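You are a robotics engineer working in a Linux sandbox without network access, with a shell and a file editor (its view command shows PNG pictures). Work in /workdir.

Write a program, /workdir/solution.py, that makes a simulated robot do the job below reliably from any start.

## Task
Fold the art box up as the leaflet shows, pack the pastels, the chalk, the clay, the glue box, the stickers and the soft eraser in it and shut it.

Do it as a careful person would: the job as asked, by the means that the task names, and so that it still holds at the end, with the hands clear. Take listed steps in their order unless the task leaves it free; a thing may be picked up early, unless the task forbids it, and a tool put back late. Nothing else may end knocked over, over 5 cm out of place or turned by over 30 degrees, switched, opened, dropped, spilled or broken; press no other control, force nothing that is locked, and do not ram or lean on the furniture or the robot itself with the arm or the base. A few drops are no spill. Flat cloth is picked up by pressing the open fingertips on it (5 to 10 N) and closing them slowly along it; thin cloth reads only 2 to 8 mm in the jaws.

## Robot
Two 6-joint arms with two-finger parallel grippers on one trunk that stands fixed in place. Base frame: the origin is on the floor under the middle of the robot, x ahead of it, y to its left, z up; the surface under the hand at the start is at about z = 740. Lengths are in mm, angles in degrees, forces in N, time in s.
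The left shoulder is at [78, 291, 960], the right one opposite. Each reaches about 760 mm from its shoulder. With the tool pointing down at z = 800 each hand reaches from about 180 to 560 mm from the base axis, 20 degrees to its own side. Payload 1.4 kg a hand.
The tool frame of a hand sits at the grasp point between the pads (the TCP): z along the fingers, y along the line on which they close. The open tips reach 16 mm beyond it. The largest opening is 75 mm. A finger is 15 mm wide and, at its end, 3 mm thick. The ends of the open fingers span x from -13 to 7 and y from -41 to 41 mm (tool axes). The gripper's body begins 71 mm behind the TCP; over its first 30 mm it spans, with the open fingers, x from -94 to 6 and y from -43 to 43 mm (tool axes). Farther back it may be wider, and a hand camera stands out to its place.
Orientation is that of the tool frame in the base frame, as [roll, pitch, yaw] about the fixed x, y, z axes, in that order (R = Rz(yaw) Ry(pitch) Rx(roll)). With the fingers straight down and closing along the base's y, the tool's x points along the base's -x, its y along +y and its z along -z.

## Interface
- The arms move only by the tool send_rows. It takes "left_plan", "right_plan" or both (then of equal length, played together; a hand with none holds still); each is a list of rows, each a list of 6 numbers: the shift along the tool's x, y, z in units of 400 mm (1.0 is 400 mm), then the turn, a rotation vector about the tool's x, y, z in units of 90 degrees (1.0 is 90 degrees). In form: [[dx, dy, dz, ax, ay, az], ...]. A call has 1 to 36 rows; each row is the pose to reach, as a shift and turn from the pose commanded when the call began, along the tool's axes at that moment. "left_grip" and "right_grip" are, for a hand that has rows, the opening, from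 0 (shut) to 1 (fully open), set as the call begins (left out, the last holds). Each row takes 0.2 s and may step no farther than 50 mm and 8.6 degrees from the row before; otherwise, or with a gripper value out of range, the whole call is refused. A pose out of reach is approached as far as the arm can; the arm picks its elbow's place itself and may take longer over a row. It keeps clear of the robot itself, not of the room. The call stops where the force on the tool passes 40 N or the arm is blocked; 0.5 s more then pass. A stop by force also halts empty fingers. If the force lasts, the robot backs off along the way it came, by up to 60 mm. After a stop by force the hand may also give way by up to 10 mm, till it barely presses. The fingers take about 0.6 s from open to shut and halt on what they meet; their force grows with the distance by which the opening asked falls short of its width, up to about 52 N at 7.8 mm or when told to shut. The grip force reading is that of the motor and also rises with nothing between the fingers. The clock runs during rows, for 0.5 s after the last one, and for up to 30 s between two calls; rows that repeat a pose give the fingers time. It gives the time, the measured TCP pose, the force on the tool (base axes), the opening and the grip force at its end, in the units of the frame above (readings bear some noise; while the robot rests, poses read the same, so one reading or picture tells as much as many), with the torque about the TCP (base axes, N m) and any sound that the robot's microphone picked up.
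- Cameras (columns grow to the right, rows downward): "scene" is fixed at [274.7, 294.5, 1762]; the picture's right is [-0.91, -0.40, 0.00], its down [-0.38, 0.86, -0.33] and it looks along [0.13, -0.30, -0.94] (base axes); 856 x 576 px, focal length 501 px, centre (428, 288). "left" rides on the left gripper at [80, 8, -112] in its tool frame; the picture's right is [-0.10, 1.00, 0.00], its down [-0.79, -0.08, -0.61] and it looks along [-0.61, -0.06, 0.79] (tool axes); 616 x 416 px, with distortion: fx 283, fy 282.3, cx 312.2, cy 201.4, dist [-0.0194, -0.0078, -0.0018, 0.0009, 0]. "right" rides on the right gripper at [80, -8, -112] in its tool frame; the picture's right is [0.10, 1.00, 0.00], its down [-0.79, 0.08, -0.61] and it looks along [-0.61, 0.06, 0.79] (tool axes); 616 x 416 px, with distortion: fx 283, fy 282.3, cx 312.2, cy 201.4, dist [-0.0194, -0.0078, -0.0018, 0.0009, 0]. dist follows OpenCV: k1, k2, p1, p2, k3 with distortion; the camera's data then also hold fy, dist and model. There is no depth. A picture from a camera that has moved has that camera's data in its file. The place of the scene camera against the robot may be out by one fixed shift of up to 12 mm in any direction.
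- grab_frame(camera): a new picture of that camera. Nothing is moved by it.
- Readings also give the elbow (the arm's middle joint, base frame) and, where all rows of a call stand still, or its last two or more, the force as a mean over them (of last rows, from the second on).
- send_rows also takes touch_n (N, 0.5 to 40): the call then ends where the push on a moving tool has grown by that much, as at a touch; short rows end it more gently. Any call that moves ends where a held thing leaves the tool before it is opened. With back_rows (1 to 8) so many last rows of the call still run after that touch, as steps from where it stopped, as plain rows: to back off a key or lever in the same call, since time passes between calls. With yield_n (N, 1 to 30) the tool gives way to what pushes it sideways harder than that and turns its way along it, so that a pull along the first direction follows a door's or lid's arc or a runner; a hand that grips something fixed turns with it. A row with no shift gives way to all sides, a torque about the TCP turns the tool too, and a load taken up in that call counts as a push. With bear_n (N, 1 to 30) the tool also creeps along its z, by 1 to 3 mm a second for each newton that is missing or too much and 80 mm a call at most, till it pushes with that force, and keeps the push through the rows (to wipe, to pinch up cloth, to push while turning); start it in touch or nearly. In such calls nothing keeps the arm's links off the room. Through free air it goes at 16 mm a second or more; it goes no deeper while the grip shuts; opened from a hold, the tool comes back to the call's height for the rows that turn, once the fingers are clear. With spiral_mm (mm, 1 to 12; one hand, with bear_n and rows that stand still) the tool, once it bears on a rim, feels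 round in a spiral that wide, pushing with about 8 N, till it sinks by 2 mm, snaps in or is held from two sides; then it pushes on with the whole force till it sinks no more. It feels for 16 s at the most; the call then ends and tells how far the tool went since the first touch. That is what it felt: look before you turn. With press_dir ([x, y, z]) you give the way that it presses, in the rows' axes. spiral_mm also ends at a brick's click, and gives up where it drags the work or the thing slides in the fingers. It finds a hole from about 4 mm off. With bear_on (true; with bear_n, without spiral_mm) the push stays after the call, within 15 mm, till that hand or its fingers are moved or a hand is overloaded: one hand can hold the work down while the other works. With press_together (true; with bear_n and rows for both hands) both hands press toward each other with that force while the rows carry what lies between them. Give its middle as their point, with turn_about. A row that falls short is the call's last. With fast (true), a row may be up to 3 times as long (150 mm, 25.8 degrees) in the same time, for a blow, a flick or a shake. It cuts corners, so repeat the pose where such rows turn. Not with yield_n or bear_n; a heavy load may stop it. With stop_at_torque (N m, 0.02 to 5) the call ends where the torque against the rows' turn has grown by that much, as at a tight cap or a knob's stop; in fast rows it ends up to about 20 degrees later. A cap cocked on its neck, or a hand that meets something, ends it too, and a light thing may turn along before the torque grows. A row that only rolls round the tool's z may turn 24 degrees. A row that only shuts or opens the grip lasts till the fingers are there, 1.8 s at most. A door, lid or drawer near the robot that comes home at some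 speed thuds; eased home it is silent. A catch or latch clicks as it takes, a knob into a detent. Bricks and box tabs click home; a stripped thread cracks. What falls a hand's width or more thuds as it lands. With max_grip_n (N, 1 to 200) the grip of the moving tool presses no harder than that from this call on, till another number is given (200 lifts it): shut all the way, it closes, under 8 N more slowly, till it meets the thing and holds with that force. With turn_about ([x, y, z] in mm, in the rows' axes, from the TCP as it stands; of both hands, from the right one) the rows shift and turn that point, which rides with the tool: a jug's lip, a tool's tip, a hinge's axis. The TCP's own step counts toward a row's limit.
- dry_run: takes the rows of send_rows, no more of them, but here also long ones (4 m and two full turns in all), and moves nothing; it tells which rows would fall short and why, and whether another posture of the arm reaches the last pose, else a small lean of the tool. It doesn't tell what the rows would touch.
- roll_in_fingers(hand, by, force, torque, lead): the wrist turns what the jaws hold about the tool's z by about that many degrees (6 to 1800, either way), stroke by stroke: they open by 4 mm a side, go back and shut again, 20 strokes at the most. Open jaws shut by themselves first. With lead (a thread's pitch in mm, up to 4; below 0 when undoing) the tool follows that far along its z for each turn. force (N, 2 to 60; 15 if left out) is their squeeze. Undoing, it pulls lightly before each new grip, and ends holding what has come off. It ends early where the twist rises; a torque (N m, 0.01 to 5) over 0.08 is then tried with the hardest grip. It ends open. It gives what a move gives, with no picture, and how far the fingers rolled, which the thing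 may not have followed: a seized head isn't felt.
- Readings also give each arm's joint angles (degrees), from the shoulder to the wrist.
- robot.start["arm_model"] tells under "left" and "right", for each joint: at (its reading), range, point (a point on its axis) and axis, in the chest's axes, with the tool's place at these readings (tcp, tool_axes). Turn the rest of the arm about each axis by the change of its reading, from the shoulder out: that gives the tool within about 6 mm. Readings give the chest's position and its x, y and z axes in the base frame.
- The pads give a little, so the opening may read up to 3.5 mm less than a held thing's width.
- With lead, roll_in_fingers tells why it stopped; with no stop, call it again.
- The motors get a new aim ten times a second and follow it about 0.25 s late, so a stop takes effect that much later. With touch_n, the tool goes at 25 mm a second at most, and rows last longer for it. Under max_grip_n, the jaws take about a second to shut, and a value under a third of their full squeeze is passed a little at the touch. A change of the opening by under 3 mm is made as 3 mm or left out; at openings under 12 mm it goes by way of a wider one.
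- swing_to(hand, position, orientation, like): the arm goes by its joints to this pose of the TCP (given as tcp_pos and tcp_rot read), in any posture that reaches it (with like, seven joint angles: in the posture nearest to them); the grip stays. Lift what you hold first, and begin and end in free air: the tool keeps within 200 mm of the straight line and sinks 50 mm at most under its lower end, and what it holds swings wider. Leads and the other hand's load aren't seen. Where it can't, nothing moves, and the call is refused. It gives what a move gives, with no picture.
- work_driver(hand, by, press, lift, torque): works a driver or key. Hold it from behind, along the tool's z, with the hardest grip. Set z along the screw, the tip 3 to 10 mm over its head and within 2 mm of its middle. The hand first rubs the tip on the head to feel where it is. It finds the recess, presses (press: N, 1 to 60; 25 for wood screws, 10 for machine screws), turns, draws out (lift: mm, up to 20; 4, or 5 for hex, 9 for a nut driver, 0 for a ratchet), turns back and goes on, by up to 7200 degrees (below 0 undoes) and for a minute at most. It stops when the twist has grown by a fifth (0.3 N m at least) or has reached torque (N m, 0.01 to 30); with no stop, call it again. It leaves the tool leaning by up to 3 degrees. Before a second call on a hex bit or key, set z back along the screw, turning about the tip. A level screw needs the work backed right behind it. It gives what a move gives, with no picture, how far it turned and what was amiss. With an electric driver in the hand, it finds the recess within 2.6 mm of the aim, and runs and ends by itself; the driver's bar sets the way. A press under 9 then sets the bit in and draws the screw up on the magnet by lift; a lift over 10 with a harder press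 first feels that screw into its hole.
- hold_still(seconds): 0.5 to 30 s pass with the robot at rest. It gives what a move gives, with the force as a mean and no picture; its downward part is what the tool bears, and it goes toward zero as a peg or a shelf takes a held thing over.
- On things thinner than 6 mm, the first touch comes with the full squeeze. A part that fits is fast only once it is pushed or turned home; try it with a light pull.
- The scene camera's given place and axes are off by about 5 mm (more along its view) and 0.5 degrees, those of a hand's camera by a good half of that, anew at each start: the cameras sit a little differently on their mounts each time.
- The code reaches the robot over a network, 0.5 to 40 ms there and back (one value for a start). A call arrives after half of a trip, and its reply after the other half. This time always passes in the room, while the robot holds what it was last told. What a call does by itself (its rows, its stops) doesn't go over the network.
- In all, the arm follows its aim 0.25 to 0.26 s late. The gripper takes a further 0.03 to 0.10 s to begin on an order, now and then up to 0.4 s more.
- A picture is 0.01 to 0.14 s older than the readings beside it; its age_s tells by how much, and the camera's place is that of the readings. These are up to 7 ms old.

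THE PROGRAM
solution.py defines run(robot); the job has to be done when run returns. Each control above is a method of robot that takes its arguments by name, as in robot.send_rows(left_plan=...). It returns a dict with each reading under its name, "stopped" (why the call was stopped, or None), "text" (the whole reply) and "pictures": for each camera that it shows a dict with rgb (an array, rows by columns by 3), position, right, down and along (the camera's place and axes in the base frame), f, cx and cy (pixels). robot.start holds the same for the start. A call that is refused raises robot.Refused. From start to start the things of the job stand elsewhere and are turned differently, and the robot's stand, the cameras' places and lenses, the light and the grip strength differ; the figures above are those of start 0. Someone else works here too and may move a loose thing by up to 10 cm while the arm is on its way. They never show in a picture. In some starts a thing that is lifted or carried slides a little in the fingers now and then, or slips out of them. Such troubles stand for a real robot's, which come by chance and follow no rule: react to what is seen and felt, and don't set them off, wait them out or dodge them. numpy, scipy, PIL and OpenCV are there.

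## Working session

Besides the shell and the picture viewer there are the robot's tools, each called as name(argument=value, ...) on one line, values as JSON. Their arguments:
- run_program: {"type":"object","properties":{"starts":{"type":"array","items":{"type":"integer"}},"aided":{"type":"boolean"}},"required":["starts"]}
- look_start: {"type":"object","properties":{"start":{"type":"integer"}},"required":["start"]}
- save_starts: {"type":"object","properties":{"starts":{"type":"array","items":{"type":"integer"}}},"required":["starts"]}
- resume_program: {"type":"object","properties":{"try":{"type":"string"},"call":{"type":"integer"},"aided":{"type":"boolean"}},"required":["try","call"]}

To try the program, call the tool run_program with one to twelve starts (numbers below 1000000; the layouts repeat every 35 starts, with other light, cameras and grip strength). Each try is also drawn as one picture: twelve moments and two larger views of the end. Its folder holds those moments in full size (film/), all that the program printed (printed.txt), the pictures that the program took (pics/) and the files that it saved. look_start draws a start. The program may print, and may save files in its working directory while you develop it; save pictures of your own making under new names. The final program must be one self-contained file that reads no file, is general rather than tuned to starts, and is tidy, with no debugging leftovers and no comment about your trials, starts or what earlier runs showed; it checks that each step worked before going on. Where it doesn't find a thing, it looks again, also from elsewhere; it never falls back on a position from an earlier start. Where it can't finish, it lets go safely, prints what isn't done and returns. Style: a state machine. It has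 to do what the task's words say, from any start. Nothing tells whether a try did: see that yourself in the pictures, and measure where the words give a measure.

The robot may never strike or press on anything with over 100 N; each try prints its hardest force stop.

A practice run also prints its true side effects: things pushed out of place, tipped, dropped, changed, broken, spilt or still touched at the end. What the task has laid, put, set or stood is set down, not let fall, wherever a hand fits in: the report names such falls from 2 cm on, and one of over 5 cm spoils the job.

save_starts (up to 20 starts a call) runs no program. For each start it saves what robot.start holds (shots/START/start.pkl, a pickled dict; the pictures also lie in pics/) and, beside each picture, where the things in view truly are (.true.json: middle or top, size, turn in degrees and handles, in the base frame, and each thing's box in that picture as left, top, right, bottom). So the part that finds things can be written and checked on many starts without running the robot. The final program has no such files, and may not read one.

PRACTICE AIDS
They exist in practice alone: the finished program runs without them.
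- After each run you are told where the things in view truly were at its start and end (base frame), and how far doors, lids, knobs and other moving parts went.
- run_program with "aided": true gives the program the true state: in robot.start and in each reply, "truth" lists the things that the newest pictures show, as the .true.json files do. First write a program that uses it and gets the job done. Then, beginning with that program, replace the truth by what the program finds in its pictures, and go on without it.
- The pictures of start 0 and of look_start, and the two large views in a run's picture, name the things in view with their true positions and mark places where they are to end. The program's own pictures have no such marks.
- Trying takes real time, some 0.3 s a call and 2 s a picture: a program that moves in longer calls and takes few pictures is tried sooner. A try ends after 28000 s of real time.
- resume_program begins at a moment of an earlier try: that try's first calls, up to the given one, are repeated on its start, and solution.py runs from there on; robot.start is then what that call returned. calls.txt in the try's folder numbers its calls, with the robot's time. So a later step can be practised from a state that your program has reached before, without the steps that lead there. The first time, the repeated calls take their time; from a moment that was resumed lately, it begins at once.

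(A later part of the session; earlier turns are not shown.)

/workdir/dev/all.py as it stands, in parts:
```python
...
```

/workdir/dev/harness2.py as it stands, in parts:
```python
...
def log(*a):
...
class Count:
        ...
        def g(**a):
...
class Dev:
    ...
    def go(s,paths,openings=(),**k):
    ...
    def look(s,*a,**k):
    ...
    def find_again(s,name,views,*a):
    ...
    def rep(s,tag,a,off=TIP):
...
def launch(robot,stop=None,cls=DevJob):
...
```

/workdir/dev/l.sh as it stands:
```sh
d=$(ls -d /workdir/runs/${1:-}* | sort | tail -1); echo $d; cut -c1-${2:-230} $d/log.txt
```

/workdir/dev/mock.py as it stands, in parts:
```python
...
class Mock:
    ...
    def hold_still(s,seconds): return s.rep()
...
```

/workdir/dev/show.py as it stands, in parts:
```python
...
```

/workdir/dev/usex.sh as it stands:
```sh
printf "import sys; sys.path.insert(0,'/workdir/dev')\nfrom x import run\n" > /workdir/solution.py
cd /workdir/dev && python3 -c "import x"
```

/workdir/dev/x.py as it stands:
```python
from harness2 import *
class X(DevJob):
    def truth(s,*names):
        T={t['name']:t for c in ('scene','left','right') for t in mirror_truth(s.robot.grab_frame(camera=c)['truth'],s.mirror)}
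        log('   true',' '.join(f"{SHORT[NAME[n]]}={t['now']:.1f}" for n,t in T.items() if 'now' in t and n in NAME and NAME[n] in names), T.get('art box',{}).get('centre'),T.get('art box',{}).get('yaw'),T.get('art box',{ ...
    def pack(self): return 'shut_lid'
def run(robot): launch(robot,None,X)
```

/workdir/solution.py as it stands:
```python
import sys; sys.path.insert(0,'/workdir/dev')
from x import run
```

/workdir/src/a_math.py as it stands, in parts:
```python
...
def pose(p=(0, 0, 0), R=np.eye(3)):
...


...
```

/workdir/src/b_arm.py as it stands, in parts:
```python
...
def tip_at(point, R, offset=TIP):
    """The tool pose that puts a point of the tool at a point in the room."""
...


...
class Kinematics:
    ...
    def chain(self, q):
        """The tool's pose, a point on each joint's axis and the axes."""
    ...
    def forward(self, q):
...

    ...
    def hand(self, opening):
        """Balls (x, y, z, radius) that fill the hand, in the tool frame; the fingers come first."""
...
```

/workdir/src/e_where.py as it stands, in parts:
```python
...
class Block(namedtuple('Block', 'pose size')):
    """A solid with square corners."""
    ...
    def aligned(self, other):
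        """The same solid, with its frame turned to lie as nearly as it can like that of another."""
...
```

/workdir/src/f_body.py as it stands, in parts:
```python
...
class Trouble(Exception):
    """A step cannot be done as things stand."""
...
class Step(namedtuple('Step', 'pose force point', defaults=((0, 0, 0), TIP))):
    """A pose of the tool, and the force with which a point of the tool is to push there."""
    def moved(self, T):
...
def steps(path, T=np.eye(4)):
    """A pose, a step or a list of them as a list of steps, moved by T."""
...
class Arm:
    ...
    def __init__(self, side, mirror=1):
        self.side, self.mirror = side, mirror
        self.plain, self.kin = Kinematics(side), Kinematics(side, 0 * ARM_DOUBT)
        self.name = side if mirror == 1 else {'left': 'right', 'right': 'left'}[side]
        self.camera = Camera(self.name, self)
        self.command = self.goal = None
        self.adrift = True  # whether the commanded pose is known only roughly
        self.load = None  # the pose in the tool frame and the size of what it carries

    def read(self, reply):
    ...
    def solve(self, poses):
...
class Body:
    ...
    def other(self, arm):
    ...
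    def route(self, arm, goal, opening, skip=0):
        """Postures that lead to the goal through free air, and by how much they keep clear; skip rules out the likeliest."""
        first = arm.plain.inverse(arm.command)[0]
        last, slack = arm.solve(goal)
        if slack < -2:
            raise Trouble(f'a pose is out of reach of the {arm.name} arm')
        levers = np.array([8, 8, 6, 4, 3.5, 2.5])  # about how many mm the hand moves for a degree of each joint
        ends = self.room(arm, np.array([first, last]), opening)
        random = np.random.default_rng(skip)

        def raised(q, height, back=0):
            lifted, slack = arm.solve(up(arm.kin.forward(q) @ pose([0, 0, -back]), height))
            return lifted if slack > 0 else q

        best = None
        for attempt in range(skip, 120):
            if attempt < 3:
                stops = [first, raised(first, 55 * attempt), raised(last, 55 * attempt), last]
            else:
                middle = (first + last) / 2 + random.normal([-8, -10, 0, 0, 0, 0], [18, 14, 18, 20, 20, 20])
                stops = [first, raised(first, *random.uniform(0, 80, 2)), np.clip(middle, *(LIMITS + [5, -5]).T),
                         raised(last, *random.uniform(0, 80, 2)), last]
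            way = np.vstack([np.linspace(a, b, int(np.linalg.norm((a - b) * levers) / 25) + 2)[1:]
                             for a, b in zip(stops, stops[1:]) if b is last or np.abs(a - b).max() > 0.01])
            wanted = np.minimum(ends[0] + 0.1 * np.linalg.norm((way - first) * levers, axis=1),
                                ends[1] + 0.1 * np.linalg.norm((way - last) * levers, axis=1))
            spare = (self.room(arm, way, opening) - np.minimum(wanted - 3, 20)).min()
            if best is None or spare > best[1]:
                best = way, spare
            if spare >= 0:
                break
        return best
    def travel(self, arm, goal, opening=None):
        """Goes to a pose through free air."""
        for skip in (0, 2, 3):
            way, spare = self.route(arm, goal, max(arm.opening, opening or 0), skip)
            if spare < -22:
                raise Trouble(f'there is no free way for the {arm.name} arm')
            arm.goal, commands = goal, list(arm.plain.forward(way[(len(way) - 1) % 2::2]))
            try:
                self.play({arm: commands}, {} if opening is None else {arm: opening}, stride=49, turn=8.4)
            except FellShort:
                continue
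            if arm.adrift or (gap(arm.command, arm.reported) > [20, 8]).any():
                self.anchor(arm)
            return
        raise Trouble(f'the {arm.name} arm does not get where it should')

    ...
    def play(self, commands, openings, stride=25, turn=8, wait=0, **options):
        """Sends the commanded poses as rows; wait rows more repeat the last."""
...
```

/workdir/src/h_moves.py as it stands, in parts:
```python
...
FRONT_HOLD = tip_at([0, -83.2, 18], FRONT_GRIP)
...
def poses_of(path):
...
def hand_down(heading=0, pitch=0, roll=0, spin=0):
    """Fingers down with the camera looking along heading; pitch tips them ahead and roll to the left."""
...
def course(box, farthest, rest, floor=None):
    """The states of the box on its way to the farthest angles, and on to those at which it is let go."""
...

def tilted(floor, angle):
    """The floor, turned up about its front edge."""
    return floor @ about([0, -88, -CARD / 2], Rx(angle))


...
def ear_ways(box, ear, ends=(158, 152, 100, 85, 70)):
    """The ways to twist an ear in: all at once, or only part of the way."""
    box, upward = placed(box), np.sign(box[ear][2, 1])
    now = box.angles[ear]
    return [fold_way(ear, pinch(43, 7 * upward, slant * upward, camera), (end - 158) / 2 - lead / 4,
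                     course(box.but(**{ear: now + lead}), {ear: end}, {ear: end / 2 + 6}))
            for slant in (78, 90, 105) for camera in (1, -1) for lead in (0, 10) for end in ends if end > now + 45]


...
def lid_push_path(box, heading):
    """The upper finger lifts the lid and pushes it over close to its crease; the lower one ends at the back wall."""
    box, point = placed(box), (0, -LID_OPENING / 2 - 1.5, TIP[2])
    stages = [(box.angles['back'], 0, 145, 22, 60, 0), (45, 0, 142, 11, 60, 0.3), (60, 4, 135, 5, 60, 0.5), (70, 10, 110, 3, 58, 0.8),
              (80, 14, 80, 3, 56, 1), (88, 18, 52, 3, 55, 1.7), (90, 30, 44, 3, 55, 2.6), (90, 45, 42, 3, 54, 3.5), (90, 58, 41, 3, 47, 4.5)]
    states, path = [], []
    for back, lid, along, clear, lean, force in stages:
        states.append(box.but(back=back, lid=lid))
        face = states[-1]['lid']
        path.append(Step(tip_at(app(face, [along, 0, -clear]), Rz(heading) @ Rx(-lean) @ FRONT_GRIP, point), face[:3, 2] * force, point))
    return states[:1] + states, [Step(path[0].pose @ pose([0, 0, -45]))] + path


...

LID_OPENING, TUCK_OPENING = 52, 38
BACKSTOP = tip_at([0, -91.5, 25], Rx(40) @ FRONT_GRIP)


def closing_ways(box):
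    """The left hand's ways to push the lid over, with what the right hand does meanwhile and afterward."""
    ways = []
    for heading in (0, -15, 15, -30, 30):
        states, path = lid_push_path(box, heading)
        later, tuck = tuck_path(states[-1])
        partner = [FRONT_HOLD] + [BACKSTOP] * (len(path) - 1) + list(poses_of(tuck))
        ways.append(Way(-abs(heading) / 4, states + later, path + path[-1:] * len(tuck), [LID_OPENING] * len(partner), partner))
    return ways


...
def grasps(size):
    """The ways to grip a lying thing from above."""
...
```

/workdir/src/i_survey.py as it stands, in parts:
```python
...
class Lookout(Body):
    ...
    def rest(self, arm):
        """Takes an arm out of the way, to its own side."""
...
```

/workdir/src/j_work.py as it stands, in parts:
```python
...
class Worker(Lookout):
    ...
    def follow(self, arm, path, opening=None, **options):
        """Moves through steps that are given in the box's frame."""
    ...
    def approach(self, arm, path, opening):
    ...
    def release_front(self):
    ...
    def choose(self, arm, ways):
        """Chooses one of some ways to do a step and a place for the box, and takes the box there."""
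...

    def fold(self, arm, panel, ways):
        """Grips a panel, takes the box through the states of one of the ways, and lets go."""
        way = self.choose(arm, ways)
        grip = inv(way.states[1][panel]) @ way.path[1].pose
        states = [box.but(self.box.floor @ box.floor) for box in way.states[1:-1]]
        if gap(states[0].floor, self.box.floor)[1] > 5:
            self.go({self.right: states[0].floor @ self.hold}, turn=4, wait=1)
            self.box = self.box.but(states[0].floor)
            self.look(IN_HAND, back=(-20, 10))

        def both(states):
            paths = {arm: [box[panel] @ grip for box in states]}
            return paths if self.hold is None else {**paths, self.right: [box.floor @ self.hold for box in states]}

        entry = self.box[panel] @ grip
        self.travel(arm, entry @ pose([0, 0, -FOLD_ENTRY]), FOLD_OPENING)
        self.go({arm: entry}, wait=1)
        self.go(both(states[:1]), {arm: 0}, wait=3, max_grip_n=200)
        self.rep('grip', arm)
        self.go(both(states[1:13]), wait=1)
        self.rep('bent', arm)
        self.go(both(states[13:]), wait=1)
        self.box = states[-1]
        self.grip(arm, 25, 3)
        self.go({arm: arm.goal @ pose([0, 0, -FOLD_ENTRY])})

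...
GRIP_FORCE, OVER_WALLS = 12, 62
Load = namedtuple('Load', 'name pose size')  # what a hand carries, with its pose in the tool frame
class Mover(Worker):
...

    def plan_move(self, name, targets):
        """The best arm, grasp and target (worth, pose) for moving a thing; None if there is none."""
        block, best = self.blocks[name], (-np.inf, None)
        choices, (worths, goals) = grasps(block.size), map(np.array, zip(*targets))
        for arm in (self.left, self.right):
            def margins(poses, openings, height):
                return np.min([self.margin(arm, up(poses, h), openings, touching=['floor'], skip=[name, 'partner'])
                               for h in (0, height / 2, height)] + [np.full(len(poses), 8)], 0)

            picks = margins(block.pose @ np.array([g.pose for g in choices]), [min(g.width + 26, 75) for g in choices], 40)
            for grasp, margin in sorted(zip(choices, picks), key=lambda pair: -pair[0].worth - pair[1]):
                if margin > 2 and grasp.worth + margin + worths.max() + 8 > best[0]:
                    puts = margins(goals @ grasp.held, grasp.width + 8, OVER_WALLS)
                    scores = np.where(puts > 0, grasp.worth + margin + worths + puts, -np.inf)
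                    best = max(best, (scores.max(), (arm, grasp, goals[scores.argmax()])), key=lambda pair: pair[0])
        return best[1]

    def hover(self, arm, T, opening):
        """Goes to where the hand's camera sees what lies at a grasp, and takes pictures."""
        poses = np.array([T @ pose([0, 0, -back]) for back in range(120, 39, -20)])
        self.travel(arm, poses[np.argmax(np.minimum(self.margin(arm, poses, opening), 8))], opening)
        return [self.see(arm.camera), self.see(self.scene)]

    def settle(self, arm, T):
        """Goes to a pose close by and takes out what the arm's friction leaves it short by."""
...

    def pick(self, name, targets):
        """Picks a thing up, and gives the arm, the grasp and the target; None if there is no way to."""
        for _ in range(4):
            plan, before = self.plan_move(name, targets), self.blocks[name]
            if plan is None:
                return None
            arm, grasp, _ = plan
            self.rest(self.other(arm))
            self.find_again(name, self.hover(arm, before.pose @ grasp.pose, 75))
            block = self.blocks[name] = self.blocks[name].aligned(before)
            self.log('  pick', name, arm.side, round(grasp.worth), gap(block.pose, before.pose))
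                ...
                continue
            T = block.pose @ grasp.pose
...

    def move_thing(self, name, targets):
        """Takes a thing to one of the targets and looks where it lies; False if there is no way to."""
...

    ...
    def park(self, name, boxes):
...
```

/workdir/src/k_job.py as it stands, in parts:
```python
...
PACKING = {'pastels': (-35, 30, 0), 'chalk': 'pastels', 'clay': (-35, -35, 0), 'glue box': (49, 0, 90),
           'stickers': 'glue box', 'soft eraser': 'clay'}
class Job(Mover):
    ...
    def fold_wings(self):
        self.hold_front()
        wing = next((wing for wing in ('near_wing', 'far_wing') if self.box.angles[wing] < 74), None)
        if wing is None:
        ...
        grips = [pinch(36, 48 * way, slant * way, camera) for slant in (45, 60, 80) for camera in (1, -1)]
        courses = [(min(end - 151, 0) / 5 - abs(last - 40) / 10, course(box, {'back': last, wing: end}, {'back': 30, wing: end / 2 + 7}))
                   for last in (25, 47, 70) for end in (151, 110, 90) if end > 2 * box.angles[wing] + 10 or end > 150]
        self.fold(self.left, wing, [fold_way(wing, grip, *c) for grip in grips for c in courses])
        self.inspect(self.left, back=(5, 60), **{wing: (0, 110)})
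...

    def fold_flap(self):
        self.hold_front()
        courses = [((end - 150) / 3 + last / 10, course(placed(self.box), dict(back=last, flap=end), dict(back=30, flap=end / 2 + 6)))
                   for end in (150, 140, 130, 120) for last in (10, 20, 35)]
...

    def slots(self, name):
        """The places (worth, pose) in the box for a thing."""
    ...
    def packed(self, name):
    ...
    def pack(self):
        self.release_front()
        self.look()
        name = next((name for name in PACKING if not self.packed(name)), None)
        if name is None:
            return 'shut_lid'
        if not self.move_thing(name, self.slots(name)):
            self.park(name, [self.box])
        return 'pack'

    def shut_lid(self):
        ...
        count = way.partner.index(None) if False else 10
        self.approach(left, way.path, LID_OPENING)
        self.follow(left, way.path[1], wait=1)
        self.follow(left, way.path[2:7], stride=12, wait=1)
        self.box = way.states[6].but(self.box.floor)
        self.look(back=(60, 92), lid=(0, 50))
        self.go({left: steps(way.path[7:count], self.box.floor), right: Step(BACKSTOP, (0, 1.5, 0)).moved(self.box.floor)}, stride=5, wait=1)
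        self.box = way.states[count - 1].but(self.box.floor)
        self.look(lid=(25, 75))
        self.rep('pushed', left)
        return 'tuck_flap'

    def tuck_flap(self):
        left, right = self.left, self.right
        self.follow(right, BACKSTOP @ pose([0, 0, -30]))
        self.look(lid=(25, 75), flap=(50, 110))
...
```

resume_program(try="046_start1", call=271, aided=true)

```text
start 1: the program ran to its end; ended at 606 s after 45 calls; force stops 0; side effects: art box lid is still touched; art box does not stay where it was left; picture: runs/050_start1/film.png
truly, at the start (base frame, mm): art box middle [451.0, -93.0, 741.0], turned -18.0 degrees; pastels middle [402.0, 380.0, 748.0], turned -176.0 degrees; art box inside top [452.0, -92.0, 743.0], turned -18.0 degrees; chalk middle [520.0, 353.0, 750.0], turned -43.0 degrees; clay middle [404.0, 477.0, 749.0], turned 125.0 degrees; glue box middle [311.0, -371.0, 750.0], turned -176.0 degrees; stickers middle [406.0, -365.0, 750.0], turned 68.0 degrees; soft eraser middle [561.0, -368.0, 748.0], turned -144.0 degrees; art box left front ear middle [294.0, -160.0, 741.0], turned to -0.0 degrees (shut 90.0, open 0.0); art box left side middle [329.0, -53.0, 741.0], turned to 0.0 degrees (shut 90.0, open 0.0); art box front wall middle [416.0, -201.0, 741.0], turned to -0.0 degrees (shut 90.0, open 0.0); art box wall top middle [406.0, -229.0, 741.0], turned to -0.0 degrees (shut 90.0, open 0.0); art box inner wall middle [397.0, -257.0, 741.0], turned to -0.0 degrees (shut 90.0, open 0.0); art box left back ear middle [365.0, 54.0, 741.0], turned to 0.0 degrees (shut 90.0, open 0.0); art box back wall middle [486.0, 14.0, 741.0], turned to -0.0 degrees (shut 90.0, open 0.0); art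 box right front ear middle [537.0, -240.0, 741.0], turned to -0.0 degrees (shut 90.0, open 0.0)
truly, at the end (base frame, mm): art box middle [418.0, -147.0, 770.0], turned -1.0 degrees; pastels middle [402.0, 380.0, 748.0], turned -176.0 degrees; art box inside top [418.0, -146.0, 772.0], turned -1.0 degrees; chalk middle [520.0, 353.0, 750.0], turned -43.0 degrees; clay middle [404.0, 477.0, 749.0], turned 125.0 degrees; glue box middle [311.0, -371.0, 750.0], turned -176.0 degrees; stickers middle [406.0, -365.0, 750.0], turned 68.0 degrees; soft eraser middle [561.0, -368.0, 748.0], turned -144.0 degrees; art box back wall middle [420.0, -53.0, 823.0], turned to 42.9 degrees (shut 90.0, open 0.0); art box wall top middle [415.0, -243.0, 793.0], turned to 80.1 degrees (shut 90.0, open 0.0); art box lid middle [421.0, -2.0, 918.0], turned to -0.5 degrees (shut 90.0, open 0.0); art box inner wall middle [415.0, -231.0, 770.0], turned to 99.0 degrees (shut 90.0, open 0.0); art box front wall middle [415.0, -238.0, 766.0], turned to 89.6 degrees (shut 90.0, open 0.0); art box right back ear middle [492.0, -79.0, 823.0], turned to 89.3 degrees (shut 90.0, open 0.0); art box left back ear middle [347.0, -75.0, 823.0], turned to 89.7 degrees (shut 90.0, open 0.0); art box left front ear middle [343.0, -232.0, 768.0], turned to 89.6 degrees (shut 90.0, open 0.0)
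truly, parts that move: art box left front ear turns from 90 (shut) to 0 (open) degrees: -0 at the start, -0 to 89.6 on the way, 89.6 at the end; art box left side turns from 90 (shut) to 0 (open) degrees: 0 at the start, 0 to 89.7 on the way, 89.7 at the end; art box front wall turns from 90 (shut) to 0 (open) degrees: -0 at the start, -0 to 90.5 on the way, 89.6 at the end; art box wall top turns from 90 (shut) to 0 (open) degrees: -0 at the start, -0 to 80.7 on the way, 80.1 at the end; art box inner wall turns from 90 (shut) to 0 (open) degrees: -0 at the start, -0 to 99.8 on the way, 99 at the end; art box left back ear turns from 90 (shut) to 0 (open) degrees: 0 at the start, 0 to 90.1 on the way, 89.7 at the end; art box back wall turns from 90 (shut) to 0 (open) degrees: -0 at the start, -0 to 89.4 on the way, 42.9 at the end; art box right front ear turns from 90 (shut) to 0 (open) degrees: -0 at the start, -0 to 89.6 on the way, 89.6 at the end
```

```bash
cd /workdir; sh dev/l.sh
```

```text
/workdir/runs/050_start1
resume /workdir/runs/046_start1/k2_pack_557.40.pkl 557.4
== shut_lid at call 271, 557 s, cpu 0.0
plan 8
SNAP 0 back lid 0.46 [ 420. -122.] -13 err  tilt 32 top=85/80 inner=95/99 back=73/47 lid=15/0
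  OFF left [22.   2.7] call 283 [25.5 53.4 84.6 20.3 52.2 39.5] [27.8 54.1 83.9 20.3 50.9 40.2]
SNAP 1 lid 0.56 [ 422. -130.] -16 err  tilt 19 top=85/80 inner=95/99 back=90/47 lid=73/0
  pushed: l tip [-15.7  99.7  36.6] err [ -3.2  20.8 -20.5] [3.7 1.7 2. ] F [-2.   5.7  1.5] w 51.3
== tuck_flap at call 283, 581 s, cpu 1.1
SNAP 2 lid flap 0.61 [ 418. -131.] -15 err  tilt 17 top=85/80 inner=95/99 back=91/50 lid=73/0 flap=67?
  OFF right [21.6  4.6] call 291 [  7.   19.6 101.9  50.6  84.   23.2] [  8.3  20.2 102.1  48.2  79.8  24.6]
  OFF right [32.6  6.7] call 293 [12.7 25.4 98.1 54.3 93.6 27.9] [14.2 26.2 97.5 50.5 88.2 30.1]
SNAP 3 lid flap 0.54 [ 415. -144.] -16 err  tilt 20 top=85/80 inner=95/99 back=90/86 lid=56/2 flap=105?
  OFF right [53.9 10. ] call 297 [ 16.9  30.5  91.3  59.6 100.6  33.4] [19.6 32.3 90.4 52.4 93.5 37.2]
  OFF left [59.7 11.1] call 297 [24.9 54.3 84.9 22.  56.  39. ] [27.7 52.7 83.1 18.7 47.6 41. ]
SNAP 4 lid flap 0.46 [ 430. -144.] -16 err  tilt 19 top=85/80 inner=95/99 back=89/86 lid=54/2 flap=114?
  OFF right [48.9 10. ] call 301 [  9.   28.2 100.7  42.6  88.1  25.8] [ 11.8  29.5 100.7  37.6  79.2  28.6]
SNAP 5 lid flap 0.53 [ 436. -145.] -10 err  tilt 15 top=85/80 inner=95/99 back=89/78 lid=61/2 flap=122?
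  OFF right [33.6  6.1] call 305 [ 12.6  37.4  93.7  49.7 102.8  23.3] [14.6 38.1 92.6 47.6 97.3 25.6]
  OFF left [43.8  8. ] call 305 [24.9 54.2 84.3 22.5 54.3 39.2] [26.9 52.7 83.2 19.2 48.9 40.6]
SNAP 6 lid 0.52 [ 436. -151.] -12 err  tilt 15 top=85/80 inner=95/99 back=90/62 lid=88/2
  OFF right [32.2  7. ] call 309 [ 12.4  40.7  95.4  46.6 102.7  24.7] [13.7 41.2 95.3 42.6 97.  27.1]
SNAP 7 lid 0.61 [ 429. -145.] -10 err  tilt 15 top=85/80 inner=95/99 back=89/53 lid=80/0
SNAP 8 lid 0.49 [ 428. -145.] -11 err  tilt 19 top=85/80 inner=95/99 back=89/43 lid=96/-0
== None at call 313, 606 s, cpu 2.4
```

```bash
cd /workdir; python3 dev/show.py r050 0 1 3
```

```text
(no output)
```

View /tmp/a.png

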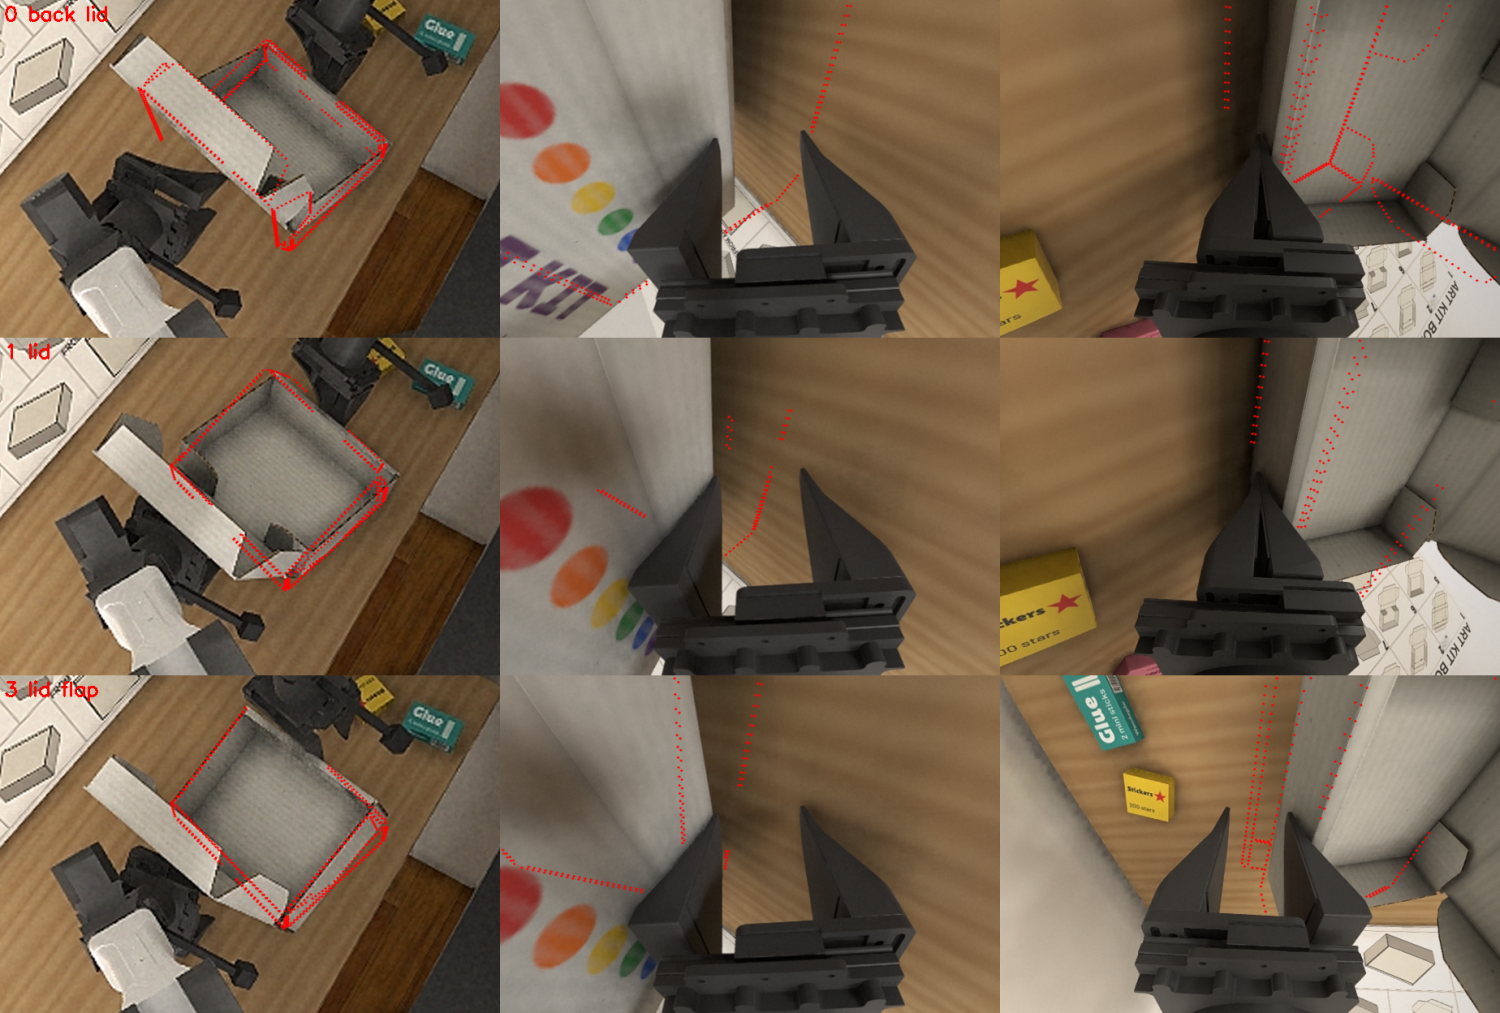

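```bash
cd /workdir; python3 - <<'E'
s=open('dev/x.py').read()
s=s[:s.index("    def pack")]+'''    def fold(self, arm, panel, ways):
        way = self.choose(arm, ways)
        grip = inv(way.states[1][panel]) @ way.path[1].pose
        states = [box.but(self.box.floor @ box.floor) for box in way.states[1:-1]]
        def both(states): return {arm: [box[panel] @ grip for box in states], self.right: [box.floor @ self.hold for box in states]}
        entry = self.box[panel] @ grip
        self.travel(arm, entry @ pose([0, 0, -FOLD_ENTRY]), FOLD_OPENING)
        self.go({arm: entry}, wait=1)
        self.go(both(states[:1]), {arm: 0}, wait=3, max_grip_n=200)
        t=lambda: self.truth(panel,'back','flap','lid')
        self.go(both(states[1:13]), wait=1); t()
        for a in (156,161,166):
            self.go(both([states[12].but(**{panel:a})]), wait=1); self.rep(f'at {a}',arm); t()
        for a in (130,110,100,95): self.go(both([states[-1].but(**{panel:a})]), wait=1)
        t()
        self.grip(arm,12,3); t()
        for a in (90,85,80): self.go(both([states[-1].but(**{panel:a})]), wait=1,turn=3); t()
        self.box = states[-1]
        self.grip(arm, 25, 3); t()
        self.go({arm: arm.goal @ pose([0, 0, -FOLD_ENTRY])}); t()
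        self.robot.hold_still(seconds=20); t()
        raise Trouble('done')
def run(robot): launch(robot,None,X)
'''
open('dev/x.py','w').write(s)
E
sh dev/usex.sh
```

```text
(no output)
```

resume_program(try="046_start1", call=223, aided=true)

```text
start 1: the program ran to its end; ended at 515 s after 59 calls; force stops 0; side effects: art box front is still touched; art box inner is still touched; picture: runs/051_start1/film.png
truly, at the start (base frame, mm): art box middle [451.0, -93.0, 741.0], turned -18.0 degrees; pastels middle [402.0, 380.0, 748.0], turned -176.0 degrees; art box inside top [452.0, -92.0, 743.0], turned -18.0 degrees; chalk middle [520.0, 353.0, 750.0], turned -43.0 degrees; clay middle [404.0, 477.0, 749.0], turned 125.0 degrees; glue box middle [311.0, -371.0, 750.0], turned -176.0 degrees; stickers middle [406.0, -365.0, 750.0], turned 68.0 degrees; soft eraser middle [561.0, -368.0, 748.0], turned -144.0 degrees; art box left front ear middle [294.0, -160.0, 741.0], turned to -0.0 degrees (shut 90.0, open 0.0); art box left side middle [329.0, -53.0, 741.0], turned to 0.0 degrees (shut 90.0, open 0.0); art box front wall middle [416.0, -201.0, 741.0], turned to -0.0 degrees (shut 90.0, open 0.0); art box wall top middle [406.0, -229.0, 741.0], turned to -0.0 degrees (shut 90.0, open 0.0); art box inner wall middle [397.0, -257.0, 741.0], turned to -0.0 degrees (shut 90.0, open 0.0); art box left back ear middle [365.0, 54.0, 741.0], turned to 0.0 degrees (shut 90.0, open 0.0); art box back wall middle [486.0, 14.0, 741.0], turned to -0.0 degrees (shut 90.0, open 0.0); art box right front ear middle [537.0, -240.0, 741.0], turned to -0.0 degrees (shut 90.0, open 0.0)
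truly, at the end (base frame, mm): art box middle [418.0, -161.0, 741.0], turned 10.0 degrees; pastels middle [402.0, 380.0, 748.0], turned -176.0 degrees; art box inside top [418.0, -159.0, 743.0], turned 10.0 degrees; chalk middle [520.0, 353.0, 750.0], turned -43.0 degrees; clay middle [404.0, 477.0, 749.0], turned 125.0 degrees; glue box middle [311.0, -371.0, 750.0], turned -176.0 degrees; stickers middle [406.0, -365.0, 750.0], turned 68.0 degrees; soft eraser middle [561.0, -368.0, 748.0], turned -144.0 degrees; art box inner wall middle [433.0, -239.0, 769.0], turned to 99.6 degrees (shut 90.0, open 0.0); art box front wall middle [434.0, -246.0, 768.0], turned to 89.7 degrees (shut 90.0, open 0.0); art box wall top middle [433.0, -243.0, 795.0], turned to 80.9 degrees (shut 90.0, open 0.0); art box left front ear middle [362.0, -256.0, 768.0], turned to 89.6 degrees (shut 90.0, open 0.0); art box left lid wing middle [286.0, 21.0, 820.0], turned to 88.9 degrees (shut 90.0, open 0.0); art box left side middle [318.0, -179.0, 768.0], turned to 89.7 degrees (shut 90.0, open 0.0); art box right side middle [518.0, -142.0, 768.0], turned to 89.5 degrees (shut 90.0, open 0.0); art box lid flap middle [364.0, 136.0, 844.0], turned to -2.9 degrees (shut 90.0, open 0.0)
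truly, parts that move: art box left front ear turns from 90 (shut) to 0 (open) degrees: -0 at the start, -75.6 to 157.2 on the way, 89.6 at the end; art box left side turns from 90 (shut) to 0 (open) degrees: 0 at the start, 0 to 160.5 on the way, 89.7 at the end; art box front wall turns from 90 (shut) to 0 (open) degrees: -0 at the start, -0 to 90.5 on the way, 89.7 at the end; art box wall top turns from 90 (shut) to 0 (open) degrees: -0 at the start, -0 to 97.4 on the way, 80.9 at the end; art box inner wall turns from 90 (shut) to 0 (open) degrees: -0 at the start, -0 to 120.4 on the way, 99.6 at the end; art box left back ear turns from 90 (shut) to 0 (open) degrees: 0 at the start, -75.5 to 172 on the way, 90.2 at the end; art box back wall turns from 90 (shut) to 0 (open) degrees: -0 at the start, -2.1 to 26.7 on the way, 26.7 at the end; art box right front ear turns from 90 (shut) to 0 (open) degrees: -0 at the start, -46.4 to 152.8 on the way, 89.6 at the end
```

```bash
cd /workdir; sh dev/l.sh | head -24
```

```text
/workdir/runs/051_start1
resume /workdir/runs/046_start1/k2_fold_wings_444.90.pkl 444.9
plan 1 (array([ 420., -155.]), 10)
SNAP 0 back 0.84 [ 419. -156.] 10 err [1.3 0.4 0.2] tilt 0 top=85/81 inner=95/100 back=28
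   true nw=148.4 flap=0.5 lid=-0.2 [418.0, -160.0, 741.0] 10.0 0
  at 156: l tip [-63.1 246.4  87.6] err [ 1.1 -0.8 -0.7] [-0.7 -1.3 -0.6] F [0.2 0.3 0.5] w 2.0
   true nw=153.7 flap=0.5 lid=-0.3 [418.0, -161.0, 741.0] 11.0 0
  at 161: l tip [-60.7 248.   84.7] err [ 2.3 -0.3 -0.9] [-0.8 -2.2 -1.1] F [-2.5  0.4  1.4] w 2.0
   true nw=157.6 flap=-7.2 lid=-0.3 [418.0, -160.0, 742.0] 10.0 0
  CLOSE left 0 [-62.2 249.6  82.9]
  at 166: l tip [-58.4 250.9  79.6] err [ 3.8  1.3 -3.3] [-1.6 -4.5 -2.5] F [-2.5  1.9  1.7] w 2.0
   true nw=159.8 flap=-16.0 lid=1.3 [418.0, -160.0, 742.0] 10.0 0
   true nw=95.4 flap=-2.9 lid=1.3 [418.0, -161.0, 741.0] 10.0 0
   true nw=89.2 flap=-2.9 lid=-0.6 [418.0, -161.0, 741.0] 10.0 0
   true nw=89.2 flap=-2.9 lid=-0.6 [418.0, -161.0, 741.0] 10.0 0
   true nw=89.2 flap=-2.9 lid=-0.6 [418.0, -161.0, 741.0] 10.0 0
   true nw=88.9 flap=-2.9 lid=-0.6 [418.0, -161.0, 741.0] 10.0 0
   true nw=88.9 flap=-2.9 lid=-0.6 [418.0, -161.0, 741.0] 10.0 0
   true nw=88.9 [418.0, -161.0, 741.0] 10.0 0
   true nw=88.9 flap=-2.9 [418.0, -161.0, 741.0] 10.0 0
TROUBLE fold_wings done
               ~~~~~~~~~~~~~~~~^^
  File "/workdir/src/k_job.py", line 180, in fold_wings
    self.fold(self.left, wing, [fold_way(wing, grip, *c) for grip in grips for c in courses])
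```

```bash
cd /workdir; python3 - <<'E'
p='src/f_body.py'; s=open(p).read()
a=s.index("        random = np.random.default_rng(skip)"); b=s.index("            way = np.vstack([np.linspace")
s=s[:a]+'''        random, count = np.random.default_rng(skip), 160
        spread = np.linspace(0.2, 1, count)[:, None]

        def raised(q, level):
            heights, backs = random.uniform(0, [130, 80], (count, 2)).T * spread.T ** 0.5
            heights[:5], backs[:5] = level, 0
            T = arm.kin.forward(q)
            lifted, slack = arm.solve(np.array([up(T @ pose([0, 0, -back]), height) for height, back in zip(heights, backs)]))
            return np.where(slack[:, None] > 0, lifted, q)

        starts, stops = raised(first, np.arange(5) * 40), raised(last, np.arange(5) * 40)
        middles = (starts + stops) / 2
        middles[5:] += (spread * random.normal([-4, -5, 0, 0, 0, 0], [18, 14, 18, 20, 20, 20], (count, 6)))[5:]
        routes = np.stack(np.broadcast_arrays(first, starts, np.clip(middles, *(LIMITS + [3, -3]).T), stops, last), 1)
        costs = np.linalg.norm(np.diff(routes, axis=1) * levers, axis=-1).sum(1)
        costs += 4 * (arm.load is not None) * arm.kin.forward(routes)[..., 2, 3].max(1)
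        best = None
        for stops in routes[np.argsort(costs)[skip:]]:
'''+s[b:]
s=s.replace("""for a, b in zip(stops, stops[1:]) if b is last or np.abs(a - b).max() > 0.01])""","""for a, b in zip(stops, stops[1:]) if np.abs(a - b).max() > 0.01] or [last])""")
s=s.replace("for skip in (0, 2, 3):","for skip in (0, 10, 30):")
s=s.replace("""                self.play({arm: commands}, {} if opening is None else {arm: opening}, stride=49, turn=8.4)
""","""                self.play({arm: commands}, {} if opening is None else {arm: opening}, 49 if arm.load is None else 26, 8.4)
""")
s=s.replace("self.load = None  # the pose in the tool frame and the size of what it carries","self.load = None  # what it carries")
open(p,'w').write(s)

p='src/h_moves.py'; s=open(p).read()
s=s.replace("{ear: end}, {ear: end / 2 + 6}))","{ear: end}, {ear: let_go_at(end)}))")
s=s.replace('''def tilted(floor, angle):''','''def let_go_at(farthest):
    """Where to let go of a crease: a little before the angle to which it springs back."""
    return farthest / 2 + 16


def tilted(floor, angle):''')
s=s.replace("(80, 14, 80, 3, 56, 1), (88, 18, 52, 3, 55, 1.7), (90, 30, 44, 3, 55, 2.6),","(80, 14, 80, 3, 56, 1), (88, 18, 52, 3, 55, 1.7), (90, 25, 44, 3, 55, 2.3),")
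s=s.replace("partner = [FRONT_HOLD] + [BACKSTOP] * (len(path) - 1) + list(poses_of(tuck))","partner = [FRONT_HOLD] * HELD_STEPS + [BACKSTOP] * (len(path) - HELD_STEPS) + list(poses_of(tuck))")
s=s.replace("LID_OPENING, TUCK_OPENING = 52, 38\n","LID_OPENING, TUCK_OPENING = 52, 38\nHELD_STEPS = 8  # how many steps of the push the right hand holds the front wall for\n")
s+='''

def rakes(size):
    """The ways to draw a lying thing along by its far edge: (shift, the hand's path, opening), in the thing's frame."""
    for turn, pitch, length in itertools.product((0, 90, 180, 270), (25, 36, 46), (40, 70, 100, 130)):
        depth, face = size[turn // 90 % 2], size[1 - turn // 90 % 2]
        ahead, R = Rz(turn)[:, 0], hand_down(turn, pitch)
        path = [tip_at(ahead * (depth / 2 + beyond) + [0, 0, size[2] / 2 + height], R, (6, 0, 5))
                for beyond, height in ((12, 40), (12, 0), (-length / 2, 0), (-length, 0), (10 - length, 5), (10 - length, 45))]
        yield -length * ahead, np.array(path), min(face - 16, 46)
'''
open(p,'w').write(s)

p='src/j_work.py'; s=open(p).read()
s=s.replace("""        self.grip(arm, 25, 3)
        self.go({arm: arm.goal""","""        self.grip(arm, 12, 2)
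        self.grip(arm, 25, 1)
        self.go({arm: arm.goal""")
a=s.index("    def plan_move(self"); b=s.index("    def hover(self")
s=s[:a]+'''    def plan_move(self, name, targets, block=None):
        """The best arm, grasp and target (worth, pose) for moving a thing; None if there is none."""
        block, best = block or self.blocks[name], (-np.inf, None)
        choices, (worths, goals) = grasps(block.size), map(np.array, zip(*targets))
        for arm in (self.left, self.right):
            def margins(poses, openings, height):
                return np.min([self.margin(arm, up(poses, h), openings, touching=['floor'], skip=[name, 'partner'])
                               for h in (0, height / 2, height)] + [np.full(len(poses), 8)], 0)

            picks = margins(block.pose @ np.array([g.pose for g in choices]), [min(g.width + 26, 75) for g in choices], 40)
            for grasp, margin in sorted(zip(choices, picks), key=lambda pair: -pair[0].worth - pair[1]):
                if margin > 2 and grasp.worth + margin + worths.max() + 8 > best[0]:
                    puts = margins(goals @ grasp.held, grasp.width + 8, OVER_WALLS)
                    scores = np.where(puts > 0, grasp.worth + margin + worths + puts, -np.inf)
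                    best = max(best, (scores.max(), (arm, grasp, goals[scores.argmax()])), key=lambda pair: pair[0])
        return best[1]

    def plan_rake(self, name, targets):
        """The best way (arm, where the thing ends, path, opening) to draw a thing to where it can be picked up."""
        block, options = self.blocks[name], []
        others = [other for key, other in self.blocks.items() if key != name] + [self.box]
        outline = app(block.pose, np.array(list(itertools.product(np.linspace(-0.5, 0.5, 5), (-0.5, 0, 0.5), [0]))) * block.size)
        crowding = min(other.room(outline, 0).min() for other in others)
        for arm, (shift, path, opening) in itertools.product((self.left, self.right), rakes(block.size)):
            shift, path = block.pose[:3, :3] @ shift, block.pose @ path
            swept = np.vstack([outline + part * shift for part in np.linspace(0.15, 1, 7)])
            room = min([other.room(swept, 0).min() for other in others] + [self.table.depth(swept).min() - 10])
            if room > min(8, crowding):
                margin = self.margin(arm, path, opening, touching=['floor'], skip=[name, 'partner']).min()
                end = Block(pose(shift) @ block.pose, block.size)
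                gain = np.linalg.norm(block.pose[:2, 3] - arm.kin.base[:2]) - np.linalg.norm(end.pose[:2, 3] - arm.kin.base[:2])
                if margin > 2:
                    options.append((min(margin, 10) + min(room, 30) / 3 + gain / 20, gain, (arm, end, path, opening)))
        options.sort(key=lambda option: -option[0])
        plans = itertools.chain((plan for _, _, plan in options if self.plan_move(name, targets, plan[1])),
                                (plan for _, gain, plan in options if gain > 25))
        return next(plans, None)

'''+s[b:]
a=s.index("    def pick(self"); b=s.index("    def move_thing(self")
s=s[:a]+'''    def still_there(self, arm, name, T):
        """Looks at a thing from over a pose, and tells whether it lies as it was thought to."""
        before = self.blocks[name]
        self.rest(self.other(arm))
        self.find_again(name, self.hover(arm, T, 75))
        block = self.blocks[name] = self.blocks[name].aligned(before)
        self.log('  pick', name, arm.side, gap(block.pose, before.pose))
        return block.size == before.size and (gap(block.pose, before.pose) < [8, 8]).all()

    def rake(self, name, arm, end, path, opening):
        before = self.blocks[name]
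        if self.still_there(arm, name, path[1]):
            path = pose(self.blocks[name].pose[:3, 3] - before.pose[:3, 3]) @ path
            self.travel(arm, path[0], opening)
            self.settle(arm, path[1])
            self.rep('behind ' + name, arm)
            self.go({arm: list(path[2:])}, stride=10)
            self.blocks[name] = end

    def grasp(self, name, arm, grasp):
        """Tries to pick a thing up, and tells whether it is in the hand."""
        if not self.still_there(arm, name, self.blocks[name].pose @ grasp.pose):
            return False
        T = self.blocks[name].pose @ grasp.pose
        self.travel(arm, up(T, 32), min(grasp.width + 26, 75))
        self.settle(arm, T)
        self.rep('at ' + name, arm)
        if arm.pose[2, 3] < T[2, 3] + 7:
            self.grip(arm, 0, 6, max_grip_n=GRIP_FORCE)
        if abs(arm.opening - grasp.width + 1.5) < 5:
            arm.load = Load(name, inv(grasp.held), self.blocks.pop(name).size)
        else:
            self.grip(arm, min(grasp.width + 26, 75))
        self.go({arm: [up(T, 15), up(T, 40)]}, stride=10)
        self.rep('lifted', arm)
        return arm.load is not None

    def pick(self, name, targets):
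        """Picks a thing up, after drawing it nearer if need be. Gives the arm, the grasp and the target, or None."""
        for _ in range(7):
            plan = self.plan_move(name, targets)
            if plan is None:
                plan = self.plan_rake(name, targets)
                if plan is None:
                    return None
                self.log('rake', name, self.blocks[name].pose[:2, 3].round(), plan[1].pose[:2, 3].round())
                self.rake(name, *plan)
            elif self.grasp(name, *plan[:2]):
                return plan
        raise Trouble(f'the {name} does not come into the hand')

'''+s[b:]
open(p,'w').write(s)

p='src/k_job.py'; s=open(p).read()
s=s.replace("""        courses = [(min(end - 151, 0) / 5 - abs(last - 40) / 10, course(box, {'back': last, wing: end}, {'back': 30, wing: end / 2 + 7}))
                   for last in (25, 47, 70) for end in (151, 110, 90) if end > 2 * box.angles[wing] + 10 or end > 150]
""","""        courses = [((end - 157) / 5 - abs(last - 40) / 10,
                    course(box, {'back': last, 'flap': -12 * (end > 150), wing: end}, {'back': 30, 'flap': 0, wing: let_go_at(end)}))
                   for last in (25, 47, 70) for end in (157, 110, 90) if end > 2 * box.angles[wing] or end > 150]
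""")
s=s.replace("if self.box.angles[wing] < 74), None)","if self.box.angles[wing] < 81), None)")
s=s.replace("dict(back=30, flap=end / 2 + 6)","dict(back=30, flap=let_go_at(end))")
s=s.replace("""        name = next((name for name in PACKING if not self.packed(name)), None)
        if name is None:
            return 'shut_lid'
        if not self.move_thing(name, self.slots(name)):
            self.park(name, [self.box])
        return 'pack'
""","""        names = [name for name in PACKING if not self.packed(name)]
        if not names:
            return 'shut_lid'
        for name in names:
            if PACKING[name] not in names and self.move_thing(name, self.slots(name)):
                return 'pack'
        self.park(names[0], [self.box])
        return 'pack'
""")
a=s.index("        self.release_front()\n        self.approach(right, up(BACKSTOP"); b=s.index("        self.rep('pushed', left)")
s=s[:a]+'''        self.approach(left, way.path, LID_OPENING)
        self.follow(left, way.path[1], wait=1)
        self.follow(left, way.path[2:HELD_STEPS], stride=12, wait=1)
        self.box = way.states[HELD_STEPS - 1].but(self.box.floor)
        self.look(back=(60, 92), lid=(0, 50))
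        self.rep('raised', left)
        self.release_front()
        self.approach(right, up(BACKSTOP, 25) @ pose([0, 0, -20]), 0)
        self.look(back=(60, 92), lid=(0, 50))
        self.follow(right, [pose([0, -6, 0]) @ BACKSTOP, BACKSTOP], stride=10)
        self.go({left: steps(way.path[HELD_STEPS:10], self.box.floor), right: Step(BACKSTOP, (0, 1.5, 0)).moved(self.box.floor)}, stride=5, wait=1)
        self.box = way.states[9].but(self.box.floor)
        self.look(lid=(25, 75))
'''+s[b:]
open(p,'w').write(s)
E
cd dev; timeout 550 python3 all.py - 12 11 | cut -c1-1200
```

```text
12 (57s) [plan_work] work 8.3 [400. -92.] -15 [] 0 right [7] [front_ears] plan 12 [front_ears] plan -32 [front_ears] plan 12 [back_ears] plan 13 [back_ears] plan 7 (array([345., -80.]), 2) [raise_lid] plan 9 [fold_wings] plan -3 (array([345., -80.]), -22) [fold_wings] plan -3 (array([345., -80.]), 2) [fold_wings] plan -2 (array([345., -80.]), 10) [fold_wings] plan 4 [fold_flap] plan 8 (array([345., -80.]), -14) [pack] CLOSE left -2 [-35.   30.   21.4] [pack] rake clay [672. 400.] [549. 358.] [pack] CLOSE right -2 [49.   0.  29.2] [pack] CLOSE right -2 [-35.  -35.   22.4] [shut_lid] plan 8
11 (46s) [plan_work] work 9.0 [415. -76.] -20 [] 30 left [7] [front_ears] plan 12 [front_ears] plan -27 [front_ears] plan 12 [back_ears] plan 13 [back_ears] plan 6 (array([420., -80.]), 18) [raise_lid] plan 5 (array([ 445., -130.]), -6) [fold_wings] plan 1 [fold_wings] plan -2 (array([ 445., -130.]), 18) [fold_wings] plan 2 [fold_wings] plan 0 (array([ 420., -105.]), 18) [fold_flap] plan 7 (array([ 420., -105.]), -14) [pack] CLOSE left -2 [-35.   30.   22.9] [pack] CLOSE right -2 [49.   0.  27.2] [pack] FAIL the soft eraser cannot be moved to a better place
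```

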